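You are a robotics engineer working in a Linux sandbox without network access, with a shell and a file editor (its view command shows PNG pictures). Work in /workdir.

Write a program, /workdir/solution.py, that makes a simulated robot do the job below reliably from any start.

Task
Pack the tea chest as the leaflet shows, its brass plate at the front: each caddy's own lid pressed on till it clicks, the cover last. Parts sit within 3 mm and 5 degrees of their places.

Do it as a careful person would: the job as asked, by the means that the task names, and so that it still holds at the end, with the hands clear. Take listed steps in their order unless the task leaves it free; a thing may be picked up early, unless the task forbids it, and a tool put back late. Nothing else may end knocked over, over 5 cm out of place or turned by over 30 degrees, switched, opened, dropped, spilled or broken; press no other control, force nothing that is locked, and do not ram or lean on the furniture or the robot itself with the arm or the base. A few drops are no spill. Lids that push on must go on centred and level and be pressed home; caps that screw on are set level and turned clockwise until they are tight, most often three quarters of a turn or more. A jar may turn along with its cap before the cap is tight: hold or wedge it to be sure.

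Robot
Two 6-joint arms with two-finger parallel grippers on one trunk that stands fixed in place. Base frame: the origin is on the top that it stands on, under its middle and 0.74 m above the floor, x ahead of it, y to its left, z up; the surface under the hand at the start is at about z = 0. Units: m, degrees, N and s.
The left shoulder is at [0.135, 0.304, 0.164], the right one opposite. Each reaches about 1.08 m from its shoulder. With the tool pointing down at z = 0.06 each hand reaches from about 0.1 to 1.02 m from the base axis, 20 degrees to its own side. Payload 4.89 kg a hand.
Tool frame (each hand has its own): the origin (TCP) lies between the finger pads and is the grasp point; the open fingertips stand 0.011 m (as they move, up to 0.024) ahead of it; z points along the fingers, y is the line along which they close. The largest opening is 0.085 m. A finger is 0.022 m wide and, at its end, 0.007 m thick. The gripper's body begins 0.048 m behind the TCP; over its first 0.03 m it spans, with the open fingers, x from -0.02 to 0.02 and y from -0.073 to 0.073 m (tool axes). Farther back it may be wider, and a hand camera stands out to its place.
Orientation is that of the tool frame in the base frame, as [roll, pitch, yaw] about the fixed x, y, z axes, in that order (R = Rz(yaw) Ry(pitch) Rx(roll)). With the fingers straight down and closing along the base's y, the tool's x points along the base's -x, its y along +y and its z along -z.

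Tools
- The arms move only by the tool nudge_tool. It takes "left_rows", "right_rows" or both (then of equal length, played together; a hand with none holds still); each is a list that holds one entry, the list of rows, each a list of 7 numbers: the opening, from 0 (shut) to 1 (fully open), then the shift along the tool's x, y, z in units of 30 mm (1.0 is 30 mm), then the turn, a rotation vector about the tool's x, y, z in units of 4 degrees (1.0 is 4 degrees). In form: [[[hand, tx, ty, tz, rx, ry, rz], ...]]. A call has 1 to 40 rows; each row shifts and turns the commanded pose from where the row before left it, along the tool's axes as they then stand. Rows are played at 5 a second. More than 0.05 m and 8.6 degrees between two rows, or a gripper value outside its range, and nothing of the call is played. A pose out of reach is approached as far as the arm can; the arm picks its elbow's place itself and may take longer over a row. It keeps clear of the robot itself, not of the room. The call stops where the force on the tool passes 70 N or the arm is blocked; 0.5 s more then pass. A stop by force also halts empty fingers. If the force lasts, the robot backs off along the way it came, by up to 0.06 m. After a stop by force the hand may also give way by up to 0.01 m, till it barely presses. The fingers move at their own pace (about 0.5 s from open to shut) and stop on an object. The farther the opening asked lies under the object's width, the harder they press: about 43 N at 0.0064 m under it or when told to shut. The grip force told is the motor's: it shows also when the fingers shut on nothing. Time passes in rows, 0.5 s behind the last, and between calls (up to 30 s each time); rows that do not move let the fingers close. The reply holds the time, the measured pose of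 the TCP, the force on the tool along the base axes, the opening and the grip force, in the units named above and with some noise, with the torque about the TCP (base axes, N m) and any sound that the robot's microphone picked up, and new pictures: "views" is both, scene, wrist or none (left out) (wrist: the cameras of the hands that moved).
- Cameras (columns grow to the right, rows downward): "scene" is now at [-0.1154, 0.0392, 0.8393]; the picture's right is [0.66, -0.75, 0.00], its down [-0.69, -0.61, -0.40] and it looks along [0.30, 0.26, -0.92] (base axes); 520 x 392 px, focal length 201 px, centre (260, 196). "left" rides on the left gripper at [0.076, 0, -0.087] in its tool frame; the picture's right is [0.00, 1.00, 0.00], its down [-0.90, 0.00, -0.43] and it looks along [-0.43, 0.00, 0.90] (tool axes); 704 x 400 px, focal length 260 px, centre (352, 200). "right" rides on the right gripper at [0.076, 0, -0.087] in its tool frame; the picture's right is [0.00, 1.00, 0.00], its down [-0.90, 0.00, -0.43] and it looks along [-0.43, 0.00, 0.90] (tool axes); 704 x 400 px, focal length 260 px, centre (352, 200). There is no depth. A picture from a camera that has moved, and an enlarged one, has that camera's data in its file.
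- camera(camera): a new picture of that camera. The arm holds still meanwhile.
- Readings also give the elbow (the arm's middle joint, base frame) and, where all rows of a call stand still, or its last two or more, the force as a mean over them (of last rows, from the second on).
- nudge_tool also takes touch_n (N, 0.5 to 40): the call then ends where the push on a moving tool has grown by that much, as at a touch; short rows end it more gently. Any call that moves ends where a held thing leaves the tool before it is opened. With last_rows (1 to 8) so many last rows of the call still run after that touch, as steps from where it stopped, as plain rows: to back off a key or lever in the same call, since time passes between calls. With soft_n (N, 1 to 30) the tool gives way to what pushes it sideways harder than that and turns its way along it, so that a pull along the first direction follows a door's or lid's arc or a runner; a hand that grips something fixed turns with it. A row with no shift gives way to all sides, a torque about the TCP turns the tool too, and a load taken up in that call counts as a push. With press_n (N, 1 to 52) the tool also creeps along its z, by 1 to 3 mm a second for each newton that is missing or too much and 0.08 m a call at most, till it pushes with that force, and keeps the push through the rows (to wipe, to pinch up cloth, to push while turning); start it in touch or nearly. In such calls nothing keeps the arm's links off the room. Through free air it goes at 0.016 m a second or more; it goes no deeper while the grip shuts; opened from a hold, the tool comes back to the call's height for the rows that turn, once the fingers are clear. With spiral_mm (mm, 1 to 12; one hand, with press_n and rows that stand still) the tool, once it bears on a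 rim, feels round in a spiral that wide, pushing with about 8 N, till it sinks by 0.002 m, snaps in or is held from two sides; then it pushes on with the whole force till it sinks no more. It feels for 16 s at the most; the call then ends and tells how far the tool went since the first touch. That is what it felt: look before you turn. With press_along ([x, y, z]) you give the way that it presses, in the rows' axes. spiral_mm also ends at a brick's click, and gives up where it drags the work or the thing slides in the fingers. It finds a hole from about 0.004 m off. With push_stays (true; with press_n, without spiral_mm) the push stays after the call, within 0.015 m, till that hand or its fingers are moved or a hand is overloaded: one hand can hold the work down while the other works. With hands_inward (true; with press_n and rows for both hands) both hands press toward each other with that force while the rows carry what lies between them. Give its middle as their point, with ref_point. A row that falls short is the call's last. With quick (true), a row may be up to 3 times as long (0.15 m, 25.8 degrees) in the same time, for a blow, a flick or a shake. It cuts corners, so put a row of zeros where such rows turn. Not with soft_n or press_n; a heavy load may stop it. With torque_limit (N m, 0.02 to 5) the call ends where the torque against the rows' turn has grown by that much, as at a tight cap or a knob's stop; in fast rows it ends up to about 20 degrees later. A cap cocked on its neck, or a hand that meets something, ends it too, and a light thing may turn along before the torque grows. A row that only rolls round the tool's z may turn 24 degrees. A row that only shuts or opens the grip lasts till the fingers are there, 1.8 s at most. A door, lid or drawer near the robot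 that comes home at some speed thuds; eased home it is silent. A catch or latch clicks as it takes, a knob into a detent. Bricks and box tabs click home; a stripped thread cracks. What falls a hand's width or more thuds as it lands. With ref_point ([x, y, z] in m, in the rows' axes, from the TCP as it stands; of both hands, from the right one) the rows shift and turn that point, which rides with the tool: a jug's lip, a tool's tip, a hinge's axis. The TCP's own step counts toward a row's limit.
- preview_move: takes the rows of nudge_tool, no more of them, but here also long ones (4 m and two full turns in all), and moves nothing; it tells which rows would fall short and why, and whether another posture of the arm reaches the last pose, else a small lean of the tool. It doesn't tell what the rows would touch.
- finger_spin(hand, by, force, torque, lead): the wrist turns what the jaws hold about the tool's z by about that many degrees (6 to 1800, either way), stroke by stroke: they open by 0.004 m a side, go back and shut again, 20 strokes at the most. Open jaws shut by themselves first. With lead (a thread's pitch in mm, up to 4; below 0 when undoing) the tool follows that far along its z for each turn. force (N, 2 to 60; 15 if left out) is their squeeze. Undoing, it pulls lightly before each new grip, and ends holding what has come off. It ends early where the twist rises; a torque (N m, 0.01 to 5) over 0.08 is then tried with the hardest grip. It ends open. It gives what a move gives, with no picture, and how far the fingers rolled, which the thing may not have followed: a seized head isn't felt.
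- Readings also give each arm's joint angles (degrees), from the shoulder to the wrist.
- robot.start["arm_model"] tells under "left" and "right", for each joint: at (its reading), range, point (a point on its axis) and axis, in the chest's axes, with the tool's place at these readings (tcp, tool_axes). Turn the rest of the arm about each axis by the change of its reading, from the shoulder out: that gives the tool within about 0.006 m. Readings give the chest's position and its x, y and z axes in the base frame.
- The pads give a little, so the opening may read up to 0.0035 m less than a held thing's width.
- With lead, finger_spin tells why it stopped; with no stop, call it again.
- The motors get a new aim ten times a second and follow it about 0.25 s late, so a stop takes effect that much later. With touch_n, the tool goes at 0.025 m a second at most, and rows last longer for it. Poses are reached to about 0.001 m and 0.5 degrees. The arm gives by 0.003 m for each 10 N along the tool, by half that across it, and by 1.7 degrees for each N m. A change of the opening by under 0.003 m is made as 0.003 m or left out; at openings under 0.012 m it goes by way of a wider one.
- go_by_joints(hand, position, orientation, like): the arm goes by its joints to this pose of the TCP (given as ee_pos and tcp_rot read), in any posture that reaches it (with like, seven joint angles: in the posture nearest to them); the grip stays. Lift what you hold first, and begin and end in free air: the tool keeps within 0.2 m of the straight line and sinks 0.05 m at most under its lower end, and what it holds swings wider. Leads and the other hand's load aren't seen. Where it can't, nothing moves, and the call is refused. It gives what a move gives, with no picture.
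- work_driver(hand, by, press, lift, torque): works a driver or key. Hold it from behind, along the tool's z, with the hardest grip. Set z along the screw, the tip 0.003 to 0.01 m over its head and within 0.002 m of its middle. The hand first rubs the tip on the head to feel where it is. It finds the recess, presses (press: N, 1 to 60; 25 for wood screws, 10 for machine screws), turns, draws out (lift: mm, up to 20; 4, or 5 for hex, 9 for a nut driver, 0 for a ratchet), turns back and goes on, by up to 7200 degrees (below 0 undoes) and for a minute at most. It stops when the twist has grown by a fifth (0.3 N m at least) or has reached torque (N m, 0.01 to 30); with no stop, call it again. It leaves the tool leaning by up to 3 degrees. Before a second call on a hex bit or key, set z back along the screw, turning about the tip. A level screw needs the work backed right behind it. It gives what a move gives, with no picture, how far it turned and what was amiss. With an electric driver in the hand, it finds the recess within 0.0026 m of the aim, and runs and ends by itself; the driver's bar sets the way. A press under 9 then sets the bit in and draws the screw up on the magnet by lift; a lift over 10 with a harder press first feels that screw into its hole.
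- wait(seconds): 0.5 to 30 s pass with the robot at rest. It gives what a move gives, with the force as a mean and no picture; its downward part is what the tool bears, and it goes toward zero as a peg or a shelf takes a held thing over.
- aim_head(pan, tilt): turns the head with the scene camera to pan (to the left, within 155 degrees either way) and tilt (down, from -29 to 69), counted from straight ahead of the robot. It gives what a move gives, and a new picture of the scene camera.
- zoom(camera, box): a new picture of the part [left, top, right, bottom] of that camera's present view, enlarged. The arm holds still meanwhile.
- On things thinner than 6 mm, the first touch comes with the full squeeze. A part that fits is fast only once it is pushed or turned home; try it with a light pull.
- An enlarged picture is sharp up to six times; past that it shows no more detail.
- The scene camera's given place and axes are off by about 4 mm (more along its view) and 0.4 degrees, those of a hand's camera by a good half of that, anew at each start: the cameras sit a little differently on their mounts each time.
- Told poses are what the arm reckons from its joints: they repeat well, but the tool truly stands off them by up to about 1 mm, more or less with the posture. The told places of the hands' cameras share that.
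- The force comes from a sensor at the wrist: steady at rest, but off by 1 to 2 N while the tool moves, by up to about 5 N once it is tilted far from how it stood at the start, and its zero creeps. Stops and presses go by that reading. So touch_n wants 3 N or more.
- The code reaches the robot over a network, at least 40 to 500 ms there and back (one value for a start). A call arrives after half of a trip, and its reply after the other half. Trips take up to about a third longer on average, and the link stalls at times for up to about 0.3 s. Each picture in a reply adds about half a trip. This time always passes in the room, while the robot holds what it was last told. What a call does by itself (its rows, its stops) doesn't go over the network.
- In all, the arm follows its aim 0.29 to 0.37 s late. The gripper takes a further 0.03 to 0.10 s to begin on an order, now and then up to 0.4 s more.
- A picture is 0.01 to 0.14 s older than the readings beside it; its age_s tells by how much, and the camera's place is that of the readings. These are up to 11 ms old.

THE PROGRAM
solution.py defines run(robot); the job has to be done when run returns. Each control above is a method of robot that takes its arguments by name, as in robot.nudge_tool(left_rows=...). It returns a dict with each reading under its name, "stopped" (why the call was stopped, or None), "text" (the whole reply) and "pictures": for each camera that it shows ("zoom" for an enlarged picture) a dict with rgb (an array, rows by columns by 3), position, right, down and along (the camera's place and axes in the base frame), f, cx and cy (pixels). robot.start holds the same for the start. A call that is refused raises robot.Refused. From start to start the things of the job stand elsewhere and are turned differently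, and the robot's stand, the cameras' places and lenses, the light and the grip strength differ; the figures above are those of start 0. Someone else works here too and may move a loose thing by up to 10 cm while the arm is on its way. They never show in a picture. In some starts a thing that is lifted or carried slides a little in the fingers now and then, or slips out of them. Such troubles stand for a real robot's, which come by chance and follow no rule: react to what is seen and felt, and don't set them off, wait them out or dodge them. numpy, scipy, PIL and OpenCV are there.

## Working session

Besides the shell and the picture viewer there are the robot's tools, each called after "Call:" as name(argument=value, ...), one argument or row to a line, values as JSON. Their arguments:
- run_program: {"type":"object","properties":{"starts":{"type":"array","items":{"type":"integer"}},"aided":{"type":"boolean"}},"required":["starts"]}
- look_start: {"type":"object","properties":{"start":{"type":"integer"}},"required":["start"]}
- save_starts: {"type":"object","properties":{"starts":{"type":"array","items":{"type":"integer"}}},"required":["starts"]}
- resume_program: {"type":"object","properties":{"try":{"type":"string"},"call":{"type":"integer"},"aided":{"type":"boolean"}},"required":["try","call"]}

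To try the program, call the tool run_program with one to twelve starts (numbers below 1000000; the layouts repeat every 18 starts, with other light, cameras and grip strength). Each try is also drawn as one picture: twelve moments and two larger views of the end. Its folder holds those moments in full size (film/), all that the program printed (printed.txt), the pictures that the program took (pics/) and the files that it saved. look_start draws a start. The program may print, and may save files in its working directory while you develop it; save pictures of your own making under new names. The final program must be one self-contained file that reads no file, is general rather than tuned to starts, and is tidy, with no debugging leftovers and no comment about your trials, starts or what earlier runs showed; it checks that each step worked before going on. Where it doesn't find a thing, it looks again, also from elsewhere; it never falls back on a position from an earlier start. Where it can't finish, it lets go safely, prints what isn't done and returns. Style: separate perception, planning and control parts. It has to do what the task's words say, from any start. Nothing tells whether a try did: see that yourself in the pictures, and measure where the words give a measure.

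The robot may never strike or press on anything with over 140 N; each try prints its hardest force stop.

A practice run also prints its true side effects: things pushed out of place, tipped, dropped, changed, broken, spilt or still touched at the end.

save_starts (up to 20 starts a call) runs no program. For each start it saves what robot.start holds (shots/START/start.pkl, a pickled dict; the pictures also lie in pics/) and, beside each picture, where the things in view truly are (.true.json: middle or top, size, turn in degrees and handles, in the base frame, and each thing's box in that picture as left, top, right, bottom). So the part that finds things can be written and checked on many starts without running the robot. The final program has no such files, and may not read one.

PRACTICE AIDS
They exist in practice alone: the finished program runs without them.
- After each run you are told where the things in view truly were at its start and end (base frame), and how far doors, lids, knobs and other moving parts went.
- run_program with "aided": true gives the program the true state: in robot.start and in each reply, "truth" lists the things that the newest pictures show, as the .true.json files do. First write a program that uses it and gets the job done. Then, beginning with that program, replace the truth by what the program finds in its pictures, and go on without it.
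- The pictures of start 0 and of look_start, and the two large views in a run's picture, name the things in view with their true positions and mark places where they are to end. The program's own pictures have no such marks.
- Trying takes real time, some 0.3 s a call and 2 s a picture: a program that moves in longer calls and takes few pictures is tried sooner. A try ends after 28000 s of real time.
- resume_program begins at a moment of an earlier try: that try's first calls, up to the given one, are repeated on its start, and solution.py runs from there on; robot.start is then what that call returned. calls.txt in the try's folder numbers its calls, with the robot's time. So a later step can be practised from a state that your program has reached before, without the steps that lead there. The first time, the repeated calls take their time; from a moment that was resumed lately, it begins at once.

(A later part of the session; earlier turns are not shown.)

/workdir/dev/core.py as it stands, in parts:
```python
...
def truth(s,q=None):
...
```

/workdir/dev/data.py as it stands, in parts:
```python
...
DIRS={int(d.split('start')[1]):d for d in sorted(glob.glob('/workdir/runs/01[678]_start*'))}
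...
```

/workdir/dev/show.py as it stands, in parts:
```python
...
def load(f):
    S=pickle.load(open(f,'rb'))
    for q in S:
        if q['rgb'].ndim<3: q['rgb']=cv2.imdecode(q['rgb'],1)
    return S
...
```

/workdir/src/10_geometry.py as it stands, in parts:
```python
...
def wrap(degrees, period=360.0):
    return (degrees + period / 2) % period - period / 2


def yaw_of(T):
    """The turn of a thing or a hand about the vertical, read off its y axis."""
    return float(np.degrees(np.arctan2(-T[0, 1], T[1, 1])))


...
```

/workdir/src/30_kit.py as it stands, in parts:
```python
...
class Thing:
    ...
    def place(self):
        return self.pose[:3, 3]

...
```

```bash
cd /workdir && cat src/40_perception.py src/45_finding.py
```

```text
# ---------------------------------------------------------------- perception: pictures

class View:
    """One picture and the camera that took it."""

    def __init__(self, picture, hand, mount_error):
        axes = np.column_stack([picture["right"], picture["down"], picture["along"]])
        self.told_pose = pose(picture["position"], Rotation.from_matrix(axes).as_matrix())
        self.pose = self.told_pose @ twist(mount_error)
        self.hand = hand
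        self.f = picture["f"]
        self.centre = np.array([picture["cx"], picture["cy"]]) - 0.5
        self.size = np.array(picture["rgb"].shape[1::-1])
        self.image = cv2.GaussianBlur(picture["rgb"].astype(np.float32), (0, 0), 0.8)
        self.contrast = contrast_of(self.image)

    @property
    def eye(self):
        return self.pose[:3, 3]

    def project(self, points, camera=None):
        seen = apply(inv(self.pose if camera is None else camera), points)
        return seen[..., :2] / np.maximum(seen[..., 2:], 1e-3) * self.f + self.centre

    def frames(self, points):
        pixels = self.project(points)
        return ((pixels > 2) & (pixels < self.size - 3)).all(axis=-1)

    def shows(self, points, things=()):
        """Which points lie in the picture with neither the hand nor these things before them."""
        shown = self.frames(points)
        for thing in (self.hand, *things):
            into_own = inv(thing.pose)
            eye, own = apply(into_own, self.eye), apply(into_own, points)
            for solid in thing.kind.solids:
                shown &= ~solid.hides(eye, own)
        return shown

    def colours(self, points):
        return sample(self.image, self.project(points))


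def sample(image, pixels):
    """The image at these pixels, which may be a list or a grid."""
    grid = pixels.reshape(-1, pixels.shape[-2], 2).astype(np.float32)
    values = cv2.remap(image, grid, None, cv2.INTER_LINEAR, borderMode=cv2.BORDER_REPLICATE)
    return values.reshape(*pixels.shape[:-1], -1)


def contrast_of(image):
    """Each colour's slope along the columns and along the rows, relative to its brightness."""
    brightness = cv2.GaussianBlur(image, (0, 0), 4) + 20
    return [cv2.Sobel(image, cv2.CV_32F, dx, 1 - dx, scale=1 / 8) / brightness for dx in (1, 0)]


# ---------------------------------------------------------------- perception: fitting outlines

FAINT_EDGE = 0.012      # contrast per pixel of an edge that counts by half


class Outline:
    """A thing's visible outline, and the picture's edges within some reach across it."""

    def __init__(self, view, thing, others, reach):
        self.view = view
        eye = apply(inv(thing.pose), view.eye)
        pieces = [(*piece, np.full(len(piece[0]), shape.shade))
                  for shape in thing.kind.solids + thing.kind.marks if shape.shade is not None
                  for piece in shape.outline(eye)]
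        points, directions, inward, shade = [np.concatenate(column) for column in zip(*pieces)]
        shown = view.shows(apply(thing.pose, points), [thing, *others])
        self.share_shown = shown.mean()
        self.points, shade = points[shown], shade[shown]
        if not shown.any():
            return

        def image_step(steps):
            return view.project(apply(thing.pose, self.points + MM * steps[shown])) - self.pixels

        self.pixels = view.project(apply(thing.pose, self.points))
        along = unit(image_step(directions))
        self.normals = along[:, ::-1] * (1, -1)
        self.normals *= np.where((self.normals * image_step(inward)).sum(axis=1) < 0, -1, 1)[:, None]
        self.pixel_size = norm(apply(thing.pose, self.points) - view.eye, axis=1) / view.f
        self.half = int(np.clip(reach / self.pixel_size.min() + 2, 3, 60))

        spots = self.pixels[:, None] + np.arange(-self.half, self.half + 1)[:, None] * self.normals[:, None]
        slopes = np.mean([[sample(slope, spots + aside * along[:, None]) for slope in view.contrast]
                          for aside in (-1.5, 0, 1.5)], axis=0)
        across, lengthwise = [np.einsum("inkc,ni->nkc", slopes, way) for way in (self.normals, along)]
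        self.strength = np.where(shade[:, None] == 0, norm(across, axis=-1) / np.sqrt(3),
                                 shade[:, None] * across.mean(axis=-1))
        clean = np.maximum(self.strength - 1.5 * norm(lengthwise, axis=-1) / np.sqrt(3), 0)
        crest = self.strength >= maximum_filter1d(self.strength, 3, axis=1)
        self.edges = crest * clean ** 2 / (clean ** 2 + FAINT_EDGE ** 2)
        self.edges[:, [0, -1]] = 0

    def offsets(self, thing_pose, camera=None):
        """How far each point moves across the outline, in pixels, with the thing at another pose."""
        moved = self.view.project(apply(thing_pose, self.points), camera)
        return ((moved - self.pixels) * self.normals).sum(axis=1)

    def nearest_edges(self):
        """For each point the offset of its likeliest edge, and how much that edge counts."""
        steps = np.arange(-self.half, self.half + 1)
        liking = self.edges * np.sqrt(np.abs(self.strength)) * np.exp(-(steps / self.half) ** 2)
        rows, best = np.arange(len(self.points)), np.clip(liking.argmax(axis=1), 1, 2 * self.half - 1)
        before, peak, after = [self.strength[rows, best + k] for k in (-1, 0, 1)]
        between = np.clip((after - before) / (2 * np.maximum(2 * peak - before - after, 1e-6)), -1, 1)
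        return steps[best] + between, self.edges[rows, best]


def looseness(x=0, y=0, z=0, roll=0, pitch=0, yaw=0):
    """How far a pose may be off, in mm and degrees, along and about its own axes."""
    return np.r_[np.array([x, y, z]) * MM, np.radians([roll, pitch, yaw])]


def fit(view, thing, loose, others=(), pivot=None):
    """The thing moved so that its outline lies on the picture's edges, or None if out of sight.

    It moves along and about the axes of the pivot (its own, if none is given).
    """
    pivot = thing.pose if pivot is None else pivot
    in_pivot, free = inv(pivot) @ thing.pose, np.flatnonzero(loose)

    def moved(amounts):
        return pivot @ twist(np.eye(6)[:, free] @ amounts * loose) @ in_pivot

    extent = max(norm(apply(in_pivot, solid.corners()), axis=1).max() for solid in thing.kind.solids)
    outline = Outline(view, thing, others, 2.5 * np.hypot(loose[:3].max(), extent * loose[3:].max()))
    if len(outline.points) < 12:
        return None
    amounts = best_overlay(outline, np.column_stack([outline.offsets(moved(step / 10)) * 10
                                                     for step in np.eye(len(free))]))
    for reach in (1.0 * MM, 0.5 * MM):
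        outline = Outline(view, thing.at(moved(amounts)), others, reach)
        if len(outline.points) < 12:
            return None
        offsets, weights = outline.nearest_edges()
        amounts = least_squares(lambda a: np.r_[weights * (outline.offsets(moved(a)) - offsets), 0.5 * a],
                                amounts, loss="cauchy", f_scale=0.7).x
    misses = np.abs(outline.offsets(moved(amounts)) - offsets)
    agreeing = weights * (misses < 0.8 + 0.4 * MM / outline.pixel_size)
    return replace(thing, pose=moved(amounts), support=float(agreeing.mean()))


def best_overlay(outline, leverage):
    """The amounts of each free move that put most of an outline on edges, by narrowing trials."""
    chance = np.random.default_rng(0)
    rows, best = np.arange(len(outline.points)), np.zeros(leverage.shape[1])
    typical = np.median(norm(leverage, axis=1))
    for width in (1.0, 0.5, 0.25, 0.12):
        slack = 2 * round(0.15 * width * typical) + 3
        reward = uniform_filter1d(maximum_filter1d(outline.edges, slack, axis=1), 3, axis=1)
        trials = np.vstack([best, best + width * chance.standard_normal((250 * len(best), len(best)))])
        columns = np.clip(np.rint(trials @ leverage.T).astype(int) + outline.half, 0, 2 * outline.half)
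        best = trials[np.argmax(reward[rows, columns].mean(axis=1) - 0.004 * (trials ** 2).sum(axis=1))]
    return best


def mount_error_from(views, chest, others):
    """How a hand's camera sits off its told place, from pictures of the chest with the hand turned."""
    loose = np.r_[looseness(2, 2, 2, 0.3, 0.3, 0.3), looseness(10, 10, 0.01, 0.01, 0.01, 3)]
    fitted = [fit(view, chest, looseness(3, 3, 2, yaw=1), others) for view in views]
    outlines = [Outline(view, found, others, 0.7 * MM) for view, found in zip(views, fitted)]
    edges = [outline.nearest_edges() for outline in outlines]

    def misses(amounts):
        error, shift = np.split(amounts * loose, 2)
        return np.concatenate([2 * amounts] + [
            weights * (outline.offsets(chest.pose @ twist(shift), outline.view.told_pose @ twist(error))
                       - offsets) for outline, (offsets, weights) in zip(outlines, edges)])

    rough = least_squares(misses, np.zeros(12)).x
    error, shift = np.split(least_squares(misses, rough, loss="soft_l1", f_scale=0.7).x * loose, 2)
    return error, chest.at(chest.pose @ twist(shift))


# ---------------------------------------------------------------- perception: finding things

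def rectangle(half_x, half_y):
    """Points round a rectangle and its normals there, as complex numbers, from half sizes in mm."""
    xs, ys = np.arange(-half_x, half_x, 1.0), np.arange(-half_y, half_y, 1.0)
    points = np.r_[xs + 1j * half_y, xs - 1j * half_y, half_x + 1j * ys, -half_x + 1j * ys]
    return points * MM, np.r_[np.full(2 * len(xs), 1j), np.ones(2 * len(ys))]


def circle(radius):
    normals = np.exp(2j * np.pi * np.arange(160) / 160)
    return normals * radius * MM, normals


# What each kind shows from above: the height of that figure, the figure, and a cell size for it.
TOP_FIGURES = {
    CHEST: (0.042, [rectangle(60, 89)], 2 * MM),
    COVER: (0.051, [rectangle(66, 95), rectangle(50, 79)], 2 * MM),
    RACK: (0.004, [rectangle(58, 45)], 2 * MM),
    CADDY: (0.060, [circle(21)], 1.2 * MM),
    LID: (0.015, [circle(24)], 1.2 * MM),
}
ROUND = (CADDY, LID)


def edge_directions(view, z, cell):
    """The picture laid flat at a height: its corner, and each cell's edge at twice its angle."""
    eye = view.eye
    corners = np.array(list(product(*zip((0, 0), view.size))))
    rays = np.column_stack([(corners - view.centre) / view.f, np.ones(4)]) @ view.pose[:3, :3].T
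    spread = rays[:, :2] / np.maximum(-rays[:, 2:], 1e-3) * (eye[2] - z)
    low, high = [eye[:2] + np.clip(end, -0.45, 0.45) for end in (spread.min(axis=0), spread.max(axis=0))]
    xs, ys = np.meshgrid(*[np.arange(a, b, cell) for a, b in zip(low, high)], indexing="ij")
    points = np.stack([xs, ys, np.full_like(xs, z)], axis=-1)
    smooth = cv2.GaussianBlur(view.image, (0, 0), 0.5 * cell * view.f / (eye[2] - z))
    along_y, along_x = contrast_of(sample(smooth, view.project(points)))
    slope = along_x + 1j * along_y
    power = (np.abs(slope) ** 2).mean(axis=-1) + (1.5 * FAINT_EDGE) ** 2
    return low, (slope ** 2).mean(axis=-1) / power * view.frames(points)


def sightings(view, kind, most):
    """The likeliest rough poses of a kind's top figure in a picture."""
    z, figures, cell = TOP_FIGURES[kind]
    points, normals = [np.concatenate(column) for column in zip(*figures)]
    low, directions = edge_directions(view, z, cell)
    shape = [cv2.getOptimalDFTSize(n + int(np.abs(points).max() / cell)) for n in directions.shape]
    spectrum = fft2(directions, shape)
    yaws = [0] if kind in ROUND else np.arange(-90, 90, 3)
    scores = []
    for yaw in yaws:
        spin, stencil = np.exp(1j * np.radians(yaw)), np.zeros(shape, np.complex64)
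        cells = np.round(points * spin / cell)
        np.add.at(stencil, (cells.real.astype(int), cells.imag.astype(int)), (normals * spin) ** 2)
        match = ifft2(spectrum * fft2(stencil).conj()).real / len(points)
        scores.append(match[:directions.shape[0], :directions.shape[1]])
    score, which = np.max(scores, axis=0), np.argmax(scores, axis=0)
    peaks = np.argwhere((score == maximum_filter(score, int(0.03 / cell))) & (score > 0.3))
    peaks = sorted(peaks, key=lambda peak: -score[tuple(peak)])[:most]
    return [Thing(kind, upright(*(low + peak * cell), 0, yaws[which[tuple(peak)]])) for peak in peaks]


def find_all(view, kind, others=()):
    """Every thing of a kind that stands on the table in a picture, the best seen first."""
    found = []
    for guess in sightings(view, kind, 14 if kind in ROUND else 3):
        thing = fit(view, guess, looseness(2, 2, yaw=0 if kind in ROUND else 1.5), others)
        if thing and thing.support > 0.55 and looks_like(view, thing):
            found.append(replace(thing, colour=colour_of(view, thing)) if kind in ROUND else thing)
    return sorted(found, key=lambda thing: -thing.support)
```

```bash
cd /workdir && cat dev/collect.py dev/core.py dev/data.py dev/t_find.py dev/mk.sh dev/show.py
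```

```text
import numpy as np, pickle, re, cv2
from scipy.spatial.transform import Rotation
inv=np.linalg.inv
FINGERS_DOWN=np.diag([-1.,1,-1])
#GEOM
class Arm:
    def __init__(s,robot,side):
        s.robot=robot;s.side=side;s.sign=1 if side=='left' else -1;s.open=1.0
        s.base=np.array([0.06,0.42*s.sign]);s.take(robot.start);s.aim=s.T.copy()
    def take(s,r):
        s.r=r;s.T=pose(r[s.side+'_ee_pos'],Rotation.from_euler('xyz',r[s.side+'_tcp_rot'],degrees=True).as_matrix());s.gap=r[s.side+'_finger_gap'];s.F=np.array(r[s.side+'_wrist_force'])
    def polar(s,T):
        v=T[:2,3]-s.base;d=np.linalg.norm(v);a=np.degrees(np.arctan2(v[1],v[0]))
        h=a+s.sign*np.degrees(np.arcsin(min(1,0.127/d)))
        return a,d,h+wrap(yaw_of(T)-h)
    def arc(s,A,B,ring=0.29):
        a0,d0,y0=s.polar(A);a1,d1,y1=s.polar(B)
        t0=turn('z',-y0)@A[:3,:3];t1=turn('z',-y1)@B[:3,:3];rv=rotation_vector(t0.T@t1)
        def out(T,d): return pose([*(s.base+(T[:2,3]-s.base)*max(1,ring/d)),T[2,3]],T[:3,:3])
        A1,B1=out(A,d0),out(B,d1)
        t=np.linspace(0,1,400);P=A1[:3,3]+t[:,None]*(B1[:3,3]-A1[:3,3]);v=P[:,:2]-s.base
        P[:,:2]=s.base+unit(v)*np.maximum(np.linalg.norm(v,axis=1),ring)[:,None]
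        L=np.r_[0,np.cumsum(np.linalg.norm(np.diff(P,axis=0),axis=1)+1e-9)]
        n=int(max(1,np.ceil(L[-1]/0.045),np.ceil((abs(y1-y0)+np.degrees(np.linalg.norm(rv)))/8)))
        return (s.line(A,A1) if d0<ring else [])+[pose([np.interp(t*L[-1],L,P[:,k]) for k in range(3)],turn('z',y0+t*(y1-y0))@t0@Rotation.from_rotvec(rv*t).as_matrix()) for t in np.arange(1,n+1)/n]+(s.line(B1,B) if d1<ring else [])
    def line(s,A,B,step=0.04):
        rv=rotation_vector(A[:3,:3].T@B[:3,:3]);n=int(max(1,np.ceil(np.linalg.norm(B[:3,3]-A[:3,3])/step),np.ceil(np.degrees(np.linalg.norm(rv))/8)))
        return [pose(A[:3,3]+t*(B[:3,3]-A[:3,3]),A[:3,:3]@Rotation.from_rotvec(rv*t).as_matrix()) for t in np.arange(1,n+1)/n]
    def rows(s,P):
        A=s.aim;o=[]
        for B in P:
            D=inv(A)@B;o.append([float(v) for v in (s.open,*(D[:3,3]/0.03),*(np.degrees(rotation_vector(D[:3,:3]))/4))]);A=B
        return o
    def ok(s,P):
        P=P[::-1][::1+len(P)//40][::-1]
        t=s.robot.preview_move(**{s.side+'_rows':[s.rows(P)]})['text']
        s.why=f'[{len(P)} rows] '+t[t.find('(row'):][:110]
        return 'every row' in t
    def play(s,P,**k):
        for i in range(0,len(P),40):
            r=s.robot.nudge_tool(**{s.side+'_rows':[s.rows(P[i:i+40])]},**k);s.take(r);s.aim=P[i:i+40][-1]
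            if r['stopped'] or 'press_n' in k:
                if 'touch_n' not in k: print('STOP',r['stopped'])
                s.aim=s.T.copy();break
        return r
    def fly(s,B,z=0.15):
        z=max(z,B[2,3]);P=[]
        A=s.aim
        if A[2,3]<z-0.03: P=s.line(A,at_height(A,z));A=P[-1]
        P+=s.arc(A,at_height(B,z))
        if B[2,3]<z: P+=s.line(P[-1],B)
        if not s.ok(P): return False
        s.play(P+[B]);return True
    def to(s,B,step=0.04,**k): return s.play(s.line(s.aim,B,step),**k)
    def park(s,phi=35,r=0.33):
        a=s.sign*phi;return s.fly(hand_pose([*(s.base+r*np.array([np.cos(np.radians(a)),np.sin(np.radians(a))])),0.36],a),0.36)
    def away(s): return s.park() and s.park(110,0.29) and s.park(140,0.5)
    def back(s): return s.park(110,0.29) and s.park()
    def grip(s,gap):
        s.open=float(np.clip(gap/0.085,0,1));return s.play([s.aim])
SHOTS=[]
def keep(r,name,arm=None):
    q=dict(list(r['pictures'].values())[0]);q['name']=name;q['truth']=r.get('truth')
    q['rgb']=cv2.imencode('.png',q['rgb'])[1]
    if arm: q.update(tcp=arm.T.copy(),gap=arm.gap,side=arm.side)
    SHOTS.append(q);pickle.dump(SHOTS,open('shots.pkl','wb'));return q
def shot(arm,name,box=None):
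    return keep(arm.robot.camera(camera=arm.side) if box is None else arm.robot.zoom(camera=arm.side,box=[float(b) for b in box]),name,arm)
def zshot(arm,name,P,k):
    c=apply(inv(arm.T),P)-[0.076,0,-0.087];al=c@[-.43,0,.903];u=352+260*c[1]/al;v=200+260*(c@[-.903,0,-.43])/al
    u=np.clip(u,352/k,704-352/k);v=np.clip(v,200/k,400-200/k)
    return shot(arm,name,[u-352/k,v-200/k,u+352/k,v+200/k])
def view(P,yaw,height,back):
    return hand_pose(np.array(P)+turn('z',yaw)@[0.076-back,0,height-0.087],yaw)
import sys,glob,time;sys.path.insert(0,'/workdir/dev')
for f in sorted(glob.glob('/workdir/src/[0-4]*.py')): exec(compile(open(f).read(),f,'exec'))
from data import DIRS,shots,load,sheet
import pickle
np.set_printoptions(precision=2,suppress=True,linewidth=170)
def mkview(q,err=None): return View(q,hand_at(q['tcp'],q['gap']),np.zeros(6) if err is None else err)
def truth(s,q=None):
    T=pickle.load(open(DIRS[s]+'/truth.pkl','rb')) if s!=17 else {}
    ts=list(T.values()) if T else [t for q2 in shots(s) for t in q2['truth']]
    D={t['name']+(str(t['centre'][0]) if 'short' in t['name'] else ''):t for t in ts}
    if q: D.update({t['name']+(str(t['centre'][0]) if 'short' in t['name'] else ''):t for t in q['truth']})
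    W={}
    for n,t in D.items():
        k={'long':LONG,'short':SHORT}.get(n.split()[0]) or (CADDY if 'tea caddy' in n else LID if 'caddy lid' in n else COVER if 'cover' in n else None)
        if k: W[n]=Thing(k,upright(*t['centre'][:2],t['foot_top_z'][0],t['yaw']+90),n.split()[0] if k in(CADDY,LID) else '')
    x,y=W['long divider'].place[:2]
    W['chest']=Thing(CHEST,upright(x,y-0.235));W['rack']=Thing(RACK,upright(x-0.04,y))
    return W
def overlay(v,things,k=2,others=()):
    im=cv2.resize(v.image.clip(0,255).astype('u1'),None,fx=k,fy=k,interpolation=cv2.INTER_CUBIC)
    for t in things:
        o=Outline(v,t,[x for x in (*things,*others) if x is not t],0.001)
        if len(o.points)==0: continue
        off,w=o.nearest_edges()
        for p,ww,d in zip(o.pixels,w,off): cv2.circle(im,tuple(np.rint(((p+.5)*k-.5)*8).astype(int)),8,(0,255,0) if ww>.5 and abs(d)<1.2 else (255,0,255),-1,cv2.LINE_AA,3)
    return im
def calib(S,W,side):
    vs=[mkview(q) for q in S if q['name'].startswith(side[0].upper()+'chest')]
    if len(vs)<2: return np.zeros(6),None
    return mount_error_from(vs,W['chest'],[t for n,t in W.items() if n!='chest'])
import sys,glob,pickle
sys.path.insert(0,'/workdir/dev')
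from show import *
DIRS={int(d.split('start')[1]):d for d in sorted(glob.glob('/workdir/runs/01[678]_start*'))}
def shots(s): return load(DIRS[s]+'/shots.pkl')
exec(open('/workdir/dev/core.py').read())
CAL=pickle.load(open('/workdir/dev/cal.pkl','rb'))
import collections
if 'looks_like' not in globals():
    looks_like=lambda v,t:True;colour_of=lambda v,t:''
ST=collections.defaultdict(list);ims=[];N=[];TM=collections.Counter()
for s in sorted(DIRS):
    S=shots(s)
    for q in S[1:]:
        if not('survey' in q['name'] or ('caddy' in q['name'] and s in (0,6,10))): continue
        W=truth(s,q);v=mkview(q,None if 'survey' in q['name'] else CAL[s,q['side']])
        for k in TOP_FIGURES:
            if k not in ROUND and 'survey' not in q['name']: continue
            t0=time.time();F=find_all(v,k);TM[k.name]+=time.time()-t0;T=[t for t in W.values() if t.kind is k]
            for f in F:
                t=min(T,key=lambda t:apart(t.pose,f.pose));d=apart(t.pose,f.pose)
                if d<0.008:
                    ST[k.name,'hit'].append(f.support)
                    if f.colour and f.colour!=t.colour: print('colour',s,q['name'],k.name,t.colour,'->',f.colour)
                else:
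                    ST[k.name,'false'].append(f.support)
                    u=v.project(f.place+[0,0,TOP_FIGURES[k][0]]);r=int(v.f*(0.04 if k in ROUND else .13)/np.linalg.norm(v.eye-f.place))
                    ims.append((f.support,cv2.resize(cv2.getRectSubPix(overlay(v,[f],1),(2*r,2*r),tuple(u)),(150,150)),f'{s}{k.name} {f.support:.2f}'))
            for t in T:
                if v.shows(apply(t.pose,np.vstack([b.corners() for b in k.solids]))).all() and not any(apart(t.pose,f.pose)<0.008 for f in F): ST[k.name,'miss'].append(0);print('miss',s,q['name'],k.name,t.colour)
for k in sorted(ST): print(k,len(ST[k]),np.percentile(ST[k],[0,5,50,95,100]))
print(TM)
ims.sort(key=lambda a:-a[0]);ims=ims[:48]
if ims: sheet([a[1] for a in ims],'/workdir/pics/a.png',12,1,[a[2] for a in ims])
#!/bin/bash
cd /workdir; sed '/^#GEOM/r src/10_geometry.py' dev/collect.py > solution.py; cat $1 >> solution.py
import pickle,sys,numpy as np,cv2
def sheet(ims,out,cols,scale=1,names=None):
    ims=[cv2.resize(i,None,fx=scale,fy=scale,interpolation=cv2.INTER_AREA if scale<1 else cv2.INTER_CUBIC) for i in ims]
    h=max(i.shape[0] for i in ims);w=max(i.shape[1] for i in ims);rows=(len(ims)+cols-1)//cols
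    M=np.zeros((h*rows,w*cols,3),np.uint8)
    for k,i in enumerate(ims):
        M[h*(k//cols):h*(k//cols)+i.shape[0],w*(k%cols):w*(k%cols)+i.shape[1]]=i
        if names: cv2.putText(M,str(names[k]),(w*(k%cols)+4,h*(k//cols)+16),0,0.5,(255,0,255),1)
    cv2.imwrite(out,M[...,::-1])
def load(f):
    S=pickle.load(open(f,'rb'))
    for q in S:
        if q['rgb'].ndim<3: q['rgb']=cv2.imdecode(q['rgb'],1)
    return S
if __name__=='__main__':
    S=load(sys.argv[1])
    if len(sys.argv)==2: print([(i,s['name']) for i,s in enumerate(S)]);sys.exit()
    idx=[int(a) for a in sys.argv[4:]]
    sheet([S[i]['rgb'] for i in idx],'/workdir/pics/a.png',int(sys.argv[2]),float(sys.argv[3]),[f"{i} {S[i]['name']}" for i in idx])
```

```bash
cd /workdir; cat dev/run_phys.py dev/run_lid.py dev/run_collect.py
```

```text
def say(A,tag,r=None):
    r=r or A.r
    t=r['text'];i=t.lower().find('sound')
    print(tag,np.round(A.T[:3,3]*1000,1),'F',A.F,'M',r[A.side+'_wrist_torque'],'gap',A.gap,r[A.side+'_grasp_force'],'t',r['time'],r['stopped'] or '',t[i-10:i+80] if i>=0 else '')
def run(robot):
    L=Arm(robot,'left');R=Arm(robot,'right')
    assert L.park() and R.park()
    C=np.array([0.287,-0.015])
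    def divider(px,py,qx,qy,yaw0,yaw1,z=0.045):
        L.open=0.022/0.085
        assert L.fly(hand_pose([px,py,0.1],yaw0),0.15),L.why
        L.to(hand_pose([px,py,z],yaw0));say(L,'down')
        L.grip(0);say(L,'grip')
        L.to(hand_pose([px,py,0.15],yaw0))
        assert L.fly(hand_pose([qx,qy,z+0.055],yaw1),0.15),L.why
        zshot(L,'hover',[qx,qy,0.04],1.3)
        for h in (0.046,0.042,0.038,0.034,0.030,0.026,0.02,0.014,0.008,0.004,0.003):
            L.to(hand_pose([qx,qy,z+h],yaw1));L.play([L.aim]*2);say(L,f'h{h}')
            if L.F[2]>12: break
        L.grip(0.022)
        L.to(hand_pose([qx,qy,0.2],yaw1));zshot(L,'after',[*C,0.04],1.5)
    divider(0.287,0.22,C[0],C[1],90,90)
    divider(0.247,0.22+0.019,C[0]+0.019,C[1]+0.029,90,0)
    divider(0.207,0.22+0.019,C[0]+0.019,C[1]-0.029,90,0)
    L.park()
    # caddy
    R.open=0.06/0.085
    assert R.fly(hand_pose([0.285,-0.24,0.15],0))
    zshot(R,'over',[0.285,-0.24,0.06],1.3)
    R.to(hand_pose([0.285,-0.24,0.07],0));shot(R,'low')
    R.grip(0.0);say(R,'caddy grip');shot(R,'held')
    R.to(hand_pose([0.285,-0.24,0.17],0));R.play([R.aim]*3);say(R,'lifted');shot(R,'lifted')
    q=C+[0.029,0.058]
    assert R.fly(hand_pose([*q,0.14],-45),0.17);shot(R,'hover')
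    for z in (0.125,0.11,0.09,0.082,0.079,0.077,0.076):
        R.to(hand_pose([*q,z],-45));R.play([R.aim]*2);say(R,f'z{z}')
        if R.F[2]>6: break
    R.grip(0.058);say(R,'open')
    R.to(hand_pose([*q,0.2],-45));zshot(R,'after',[*q,0.06],2)
    R.open=0.06/0.085
    assert R.fly(hand_pose([0.456,-0.308,0.06],0));shot(R,'lid over')
    R.to(hand_pose([0.456,-0.308,0.024],0));say(R,'lid low')
    R.grip(0.0);say(R,'lid grip');shot(R,'lid held')
    assert R.fly(hand_pose([*q,0.11],-45),0.15);shot(R,'lid hover')
    print(R.r['text'])
    for z in np.arange(0.096,0.07,-0.002):
        R.to(hand_pose([*q,z],-45));R.play([R.aim]*2);say(R,f'z{z:.3f}')
        if R.F[2]>45: break
    print(R.r['text'])
    R.to(shifted(R.aim,dz=0.006));R.grip(0.058)
    R.to(hand_pose([*q,0.2],-45));zshot(R,'after lid',[*q,0.06],2)
    R.park()
    L.open=0.04/0.085
    assert L.fly(hand_pose([0.4,0.222,0.12],-2));shot(L,'knob over')
    L.to(hand_pose([0.4,0.222,0.081],-2));say(L,'knob low')
    L.grip(0);say(L,'knob');shot(L,'knob held')
    L.to(hand_pose([0.4,0.222,0.2],-2));L.play([L.aim]*3);say(L,'lifted')
    assert L.fly(hand_pose([*C,0.17],0),0.2);shot(L,'cover hover')
    for z in (0.15,0.135,0.127,0.124,0.121,0.118,0.116,0.114,0.112,0.11):
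        L.to(hand_pose([*C,z],0));L.play([L.aim]*2);say(L,f'z{z:.3f}')
        if L.F[2]>10: break
    L.grip(0.04);L.to(hand_pose([*C,0.26],0));zshot(L,'end',[*C,0.08],1.5)
def extra(r):
    return ' | '.join(l for l in r['text'].split('\n') if not re.match(r'(left|right|chest|head|time)[_ :]',l))
def say(A,tag,r=None):
    r=r or A.r
    print(tag,np.round(A.T[:3,3]*1000,1),'F',A.F,'M',r[A.side+'_wrist_torque'],'gap',A.gap,r[A.side+'_grasp_force'],'t',r['time'],r['stopped'] or '',extra(r),[k for k in r if not re.match(r'(left|right|chest|head|time)',k)])
def run(robot):
    R=Arm(robot,'right');R.open=0
    q=[0.316,0.043]
    for z in np.r_[0.09,np.arange(0.085,0.072,-0.001)]:
        B=hand_pose([*q,z],-45)
        r=robot.nudge_tool(right_rows=[R.rows([B,B,B])]);R.aim=B;R.take(r);say(R,f'z{z:.3f}')
    R.to(shifted(R.aim,dz=0.008));R.grip(0.058);R.to(hand_pose([*q,0.12],-45));R.grip(0)
    R.to(hand_pose([*q,0.10],-45));say(R,'shut over')
    R.play([R.aim]*8,press_n=45);say(R,'press')
    R.to(hand_pose([*q,0.13],-45));r=robot.nudge_tool(right_rows=[R.rows([R.aim])],views='wrist');print([t for t in r['truth'] if 'green' in t['name']])
def run(robot):
    L=Arm(robot,'left');R=Arm(robot,'right');T={}
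    def note(q):
        for t in q['truth']: T[t['name']+(str(t['centre'][0]) if 'short' in t['name'] else '')]=t
    note(robot.start)
    assert L.park() and R.park()
    ld=T['long divider']['centre'];C=[ld[0],ld[1]-0.235,0.04]
    f=robot.start['pictures']['scene']['f']
    d=np.array([C[0]+0.29,C[1]+0.035,0.133])-[-0.1,0,0.84]
    r=robot.aim_head(pan=float(np.degrees(np.arctan2(d[1],d[0]))),tilt=float(np.degrees(np.arctan2(-d[2],np.hypot(*d[:2])))))
    k=1150/f;note(keep(robot.zoom(camera='scene',box=[260-260/k,196-196/k,260+260/k,196+196/k]),'leaflet'))
    for A,ys in ((R,(-0.2,)),(L,(0.62,0.2))):
        for y in ys:
            for x in (0.2,0.34):
                if A.fly(hand_pose([x,y,0.36],0)): note(shot(A,f'survey{x},{y}',[138,0,566,243]))
                else: print('no survey',x,y,A.why)
        if A is R: R.park()
    for yaw in (0,-70,70):
        if L.fly(view(C,yaw,0.24,0.07),0.2): note(zshot(L,f'Lchest{yaw}',C,2.0))
        else: print('no chest',yaw,L.why)
    for nm,P,yaws in (('rack',[ld[0]-0.04,ld[1],0.048],(0,90,-90)),('cover',[*T['chest cover']['centre'][:2],0.05],(0,))):
        for yaw in yaws:
            if L.fly(view(P,yaw,0.2,0.06),0.2): note(zshot(L,f'{nm}{yaw}',P,1.6))
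            else: print('no',nm,yaw,L.why)
    L.park()
    B=C[1]>0.2
    if B: assert L.away(),L.why
    for yaw in (0,70,140):
        if R.fly(view(C,yaw,0.24,0.07),0.2): note(zshot(R,f'Rchest{yaw}',C,2.0))
        else: print('no R chest',yaw,R.why)
    def reach(A,P):
        a=np.degrees(np.arctan2(*(P[:2]-A.base)[::-1]));o=[]
        for dy,p in ((0,0),(180,0),(0,10),(0,20),(180,-10),(180,-20)):
            G=hand_pose([*P[:2],0.073],a+dy,p);H=at_height(G,0.16)
            if A.ok(A.arc(A.aim,H)+[G]): o.append((dy,p))
        return o
    hard=[]
    for nm in sorted(T):
        if 'caddy' not in nm: continue
        P=np.array(T[nm]['centre'])
        if np.linalg.norm(P[:2]-R.base)<0.215: hard.append(nm);continue
        for yaw in (0,45,-45,90,-90):
            if R.fly(view(P,yaw,0.185,0.076),0.17): note(zshot(R,nm,P,2.0));break
        else: print('no',nm,R.why)
    R.park()
    if hard:
        for nm in hard: P=np.array(T[nm]['centre']);print('R',nm,P[:2],round(np.linalg.norm(P[:2]-R.base),3),reach(R,P))
        assert R.away(),R.why
        for nm in hard: P=np.array(T[nm]['centre']);print('L',nm,reach(L,P))
    pickle.dump(T,open('truth.pkl','wb'))
```

```bash
cd /workdir && python3 dev/show.py runs/018_start6/shots.pkl; python3 dev/show.py runs/018_start6/shots.pkl 3 0.9 0 1 2 3 4 5 6 7 8; ls runs/018_start6 runs/014_start4 shots
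```

```text
[(0, 'leaflet'), (1, 'survey0.2,-0.2'), (2, 'survey0.34,-0.2'), (3, 'survey0.2,0.62'), (4, 'survey0.34,0.62'), (5, 'survey0.2,0.2'), (6, 'survey0.34,0.2'), (7, 'Lchest0'), (8, 'Lchest-70'), (9, 'Lchest70'), (10, 'rack0'), (11, 'rack90'), (12, 'rack-90'), (13, 'cover0'), (14, 'Rchest0'), (15, 'Rchest70'), (16, 'Rchest140'), (17, 'black caddy lid'), (18, 'black tea caddy'), (19, 'blue caddy lid'), (20, 'blue tea caddy'), (21, 'green caddy lid'), (22, 'green tea caddy'), (23, 'red caddy lid'), (24, 'red tea caddy'), (25, 'white caddy lid'), (26, 'yellow caddy lid'), (27, 'yellow tea caddy')]
runs/014_start4:
calls.txt
film
film.png
pics
printed.txt
shots.pkl
solution.py

runs/018_start6:
calls.txt
film
film.png
pics
printed.txt
shots.pkl
solution.py
truth.pkl

shots:
0
1
10
11
12
13
14
15
16
17
2
3
4
5
6
7
8
9
```

View /workdir/pics/a.png

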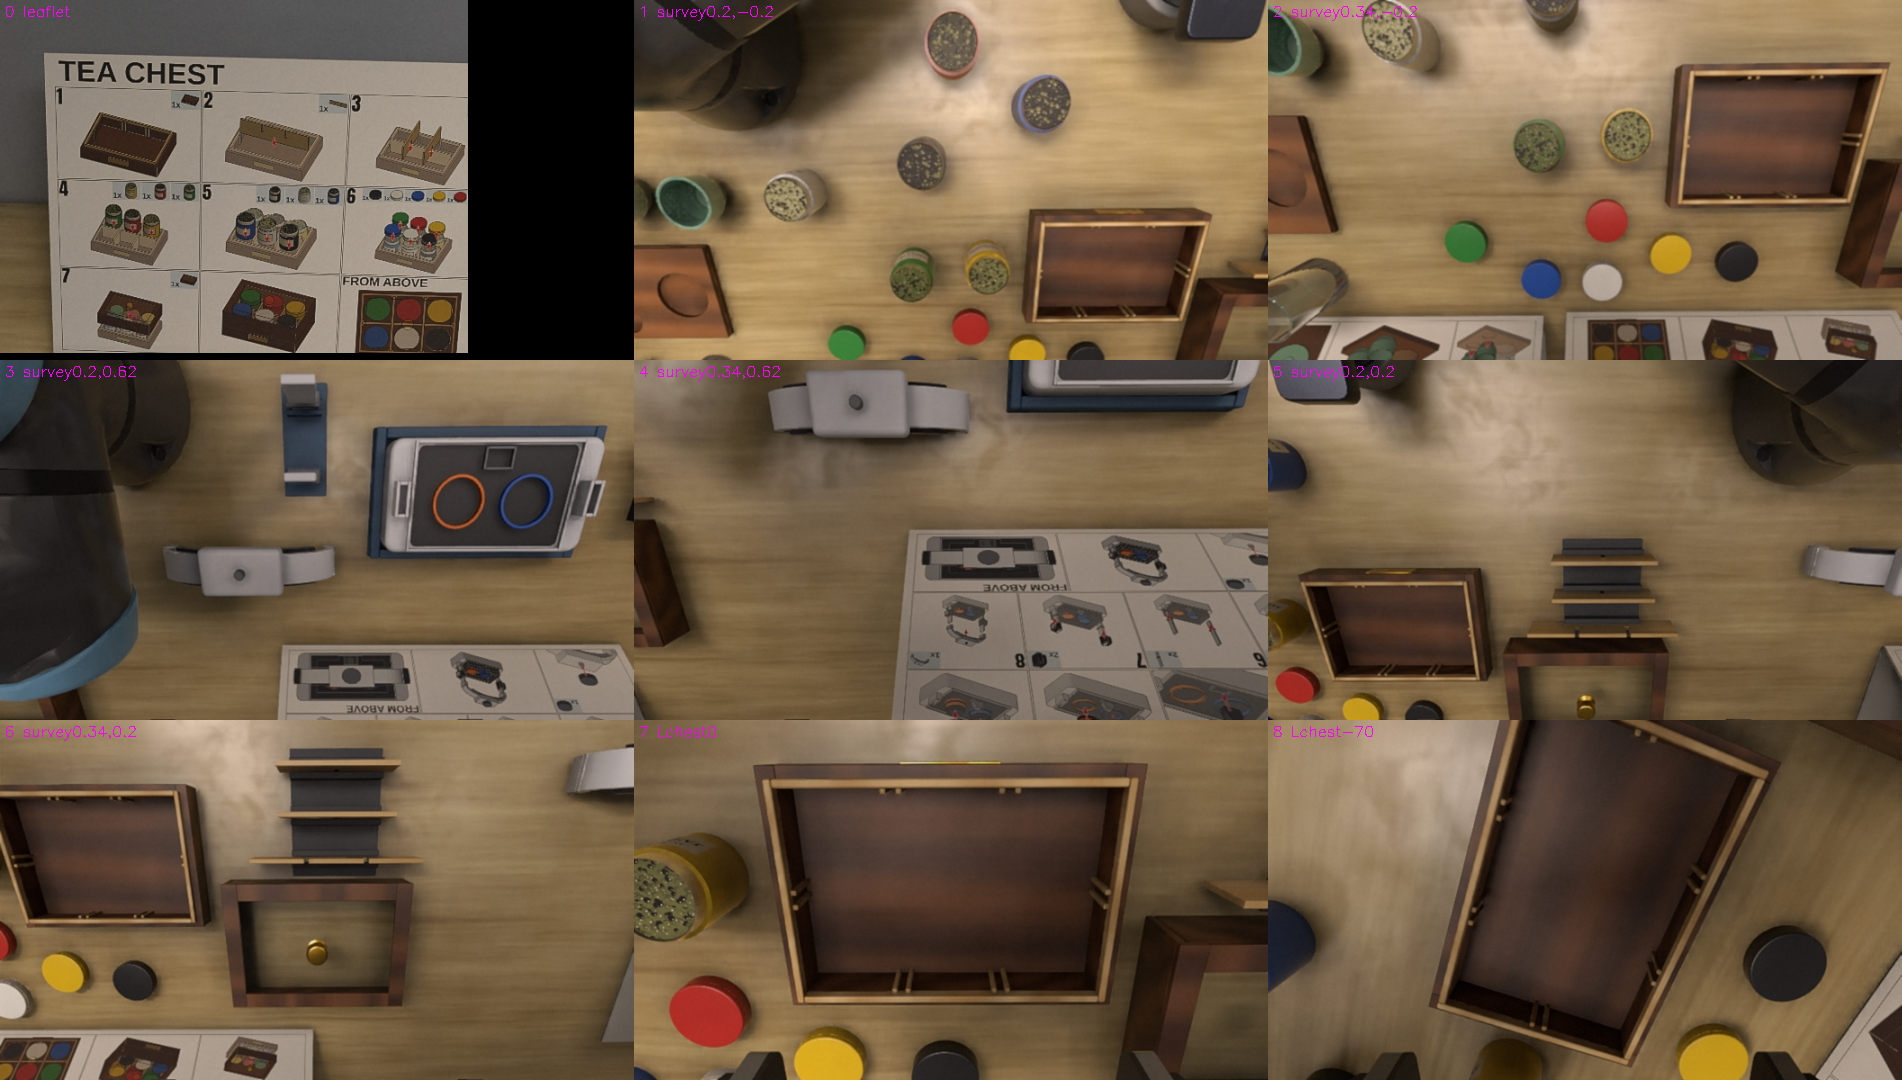

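```bash
cd /workdir && cat > dev/t.py <<'EOF'
exec(open('/workdir/dev/core.py').read())
import json
for s in range(18):
    D={}
    for f in glob.glob(f'/workdir/shots/{s}/**/*.true.json',recursive=True):
        j=json.load(open(f));j=j if isinstance(j,list) else j.get('things',j)
        for t in j: D[t['name']]=t
    if s in DIRS: 
        W=truth(s);print(s,' '.join(f"{t.colour}:{t.place[0]:.2f},{t.place[1]:.2f},{wrap(yaw_of(t.pose)):.0f}" for t in W.values() if t.kind is CADDY),'cover',W['chest cover'].place[:2],round(yaw_of(W['chest cover'].pose)))
EOF
python3 dev/t.py; head -c 1500 runs/014_start4/printed.txt; python3 dev/show.py runs/014_start4/shots.pkl
```

```text
0 green:0.22,0.14,88 red:0.06,0.16,106 yellow:0.24,0.20,0 blue:0.10,0.23,9 white:0.18,0.06,-15 black:0.14,0.15,-9 cover [0.34 0.67] -6
1 green:0.29,0.15,9 red:0.12,0.16,2 yellow:0.29,0.24,7 blue:0.16,0.35,6 white:0.20,0.04,-29 black:0.20,0.15,12 cover [0.41 0.61] -5
2 green:0.29,0.14,10 red:0.11,0.20,28 yellow:0.29,0.24,-3 blue:0.21,0.23,17 white:0.23,0.05,52 black:0.21,0.14,13 cover [0.38 0.65] 7
3 green:0.29,-0.25,-3 red:0.11,-0.22,31 yellow:0.29,-0.15,1 blue:0.15,-0.08,-35 white:0.19,-0.34,-2 black:0.21,-0.16,-16 cover [0.39 0.25] 8
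5 green:0.30,-0.26,7 red:0.12,-0.22,17 yellow:0.28,-0.18,1 blue:0.12,-0.11,4 white:0.29,-0.34,-2 black:0.20,-0.16,22 cover [0.38 0.33] -177
6 green:0.29,-0.24,5 red:0.07,-0.20,73 yellow:0.28,-0.16,10 blue:0.12,-0.11,-12 white:0.20,-0.36,25 black:0.17,-0.23,-25 cover [0.37 0.2 ] 0
7 green:0.30,0.20,-5 red:0.09,0.17,21 yellow:0.30,0.28,9 blue:0.16,0.30,11 white:0.27,0.12,36 black:0.19,0.17,2 cover [0.39 0.64] 0
8 green:0.33,-0.21,-2 red:0.14,-0.25,32 yellow:0.33,-0.12,-4 blue:0.16,0.00,-34 white:0.34,-0.32,27 black:0.25,-0.24,-8 cover [0.44 0.26] -3
9 green:0.34,0.20,0 red:0.18,0.16,4 yellow:0.33,0.29,0 blue:0.21,0.31,14 white:0.28,0.10,10 black:0.25,0.20,0 cover [0.43 0.67] -6
10 green:0.30,-0.26,0 red:0.07,-0.25,15 yellow:0.28,-0.16,7 blue:0.16,-0.07,-15 white:0.20,-0.34,23 black:0.21,-0.24,-25 cover [0.39 0.22] 5
11 green:0.33,-0.20,-90 red:0.14,-0.25,15 yellow:0.34,-0.12,2 blue:0.18,-0.07,20 white:0.24,-0.29,-12 black:0.20,-0.15,24 cover [0.42 0.28] 1
17 green:0.30,-0.26,94 red:0.20,-0.32,0 yellow:0.29,-0.15,-10 blue:0.12,-0.06,-4 black:0.14,-0.15,-7 white:0.28,-0.37,13 cover [0.41 0.24] -4
down [286.4 220.5  44.5] F [-0.3  0.  -1. ] M [-0.01, -0.04, 0.0] gap 0.0224 0.0 t 13.0  
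grip [286.7 220.5  44.6] F [ 0.4 -0.1 -1.1] M [0.0, -0.05, 0.0] gap 0.004 30.7 t 14.4  
h0.046 [287.1 -14.6  91. ] F [-0.9 -0.3  0.8] M [0.06, -0.14, 0.02] gap 0.004 30.8 t 22.4  
h0.042 [287.1 -14.8  86.7] F [ 0.1  0.2 -0.1] M [-0.03, -0.01, 0.01] gap 0.004 30.3 t 25.1  
h0.038 [286.9 -14.7  82.9] F [-0.1 -1.2  0.3] M [0.17, -0.05, 0.01] gap 0.004 31.1 t 27.9  
h0.034 [287.1 -14.9  78.8] F [-0.2 -0.8  0.8] M [0.13, -0.03, 0.01] gap 0.004 30.9 t 30.6  
h0.03 [287.4 -15.   74.8] F [ 1.3 -1.2 -0.2] M [0.1, -0.17, 0.01] gap 0.004 31.1 t 33.2  
h0.026 [287.1 -14.5  70.5] F [ 0.1  0.  -0.2] M [0.03, -0.03, 0.01] gap 0.004 31.2 t 36.0  
h0.02 [287.1 -14.8  64.9] F [ 0.  -0.1  0.4] M [0.03, -0.02, 0.01] gap 0.004 30.8 t 38.7  
h0.014 [287.1 -14.7  58.6] F [-1.  -0.3 -0.3] M [0.04, -0.13, 0.03] gap 0.004 30.5 t 41.4  
h0.008 [287.1 -14.8  52.5] F [-0.3  0.1 -0.3] M [0.0, -0.05, 0.0] gap 0.004 31.0 t 44.1  
h0.004 [287.1 -14.6  49. ] F [-0.1 -0.5  0.5] M [0.08, -0.03, 0.02] gap 0.004 30.2 t 46.8  
h0.003 [287.1 -14.5  48.8] F [ 0.  -0.5  4.6] M [-0.01, 0.02, -0.03] gap 0.004 30.8 t 50.4  
down [246.4 239.2  45.2] F [0.3 0.1 0.1] M [-0.01, 0.02, 0.02] gap 0.022 0.1 t 60.2  
grip [246.7 239.2  45.1] F [ 0.6  0.1 -0.2] M [-0.02, -0.07, 0.02] gap 0.004 30.9 t 61.8  
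h0.046 [306.3  14.4  90.8] F [-0.6 -0.6  0.3] M [0.09, -0.09, 0.01] gap 0.004 31.1 t 71.3  
h0.042 [306.   14.2  87. ] F [ 0.  -0.7 -0.5[(0, 'hover'), (1, 'after'), (2, 'hover'), (3, 'after'), (4, 'hover'), (5, 'after'), (6, 'over'), (7, 'low'), (8, 'held'), (9, 'lifted'), (10, 'hover'), (11, 'after'), (12, 'lid over'), (13, 'lid held'), (14, 'lid hover'), (15, 'after lid'), (16, 'knob over'), (17, 'knob held'), (18, 'cover hover'), (19, 'end')]
```

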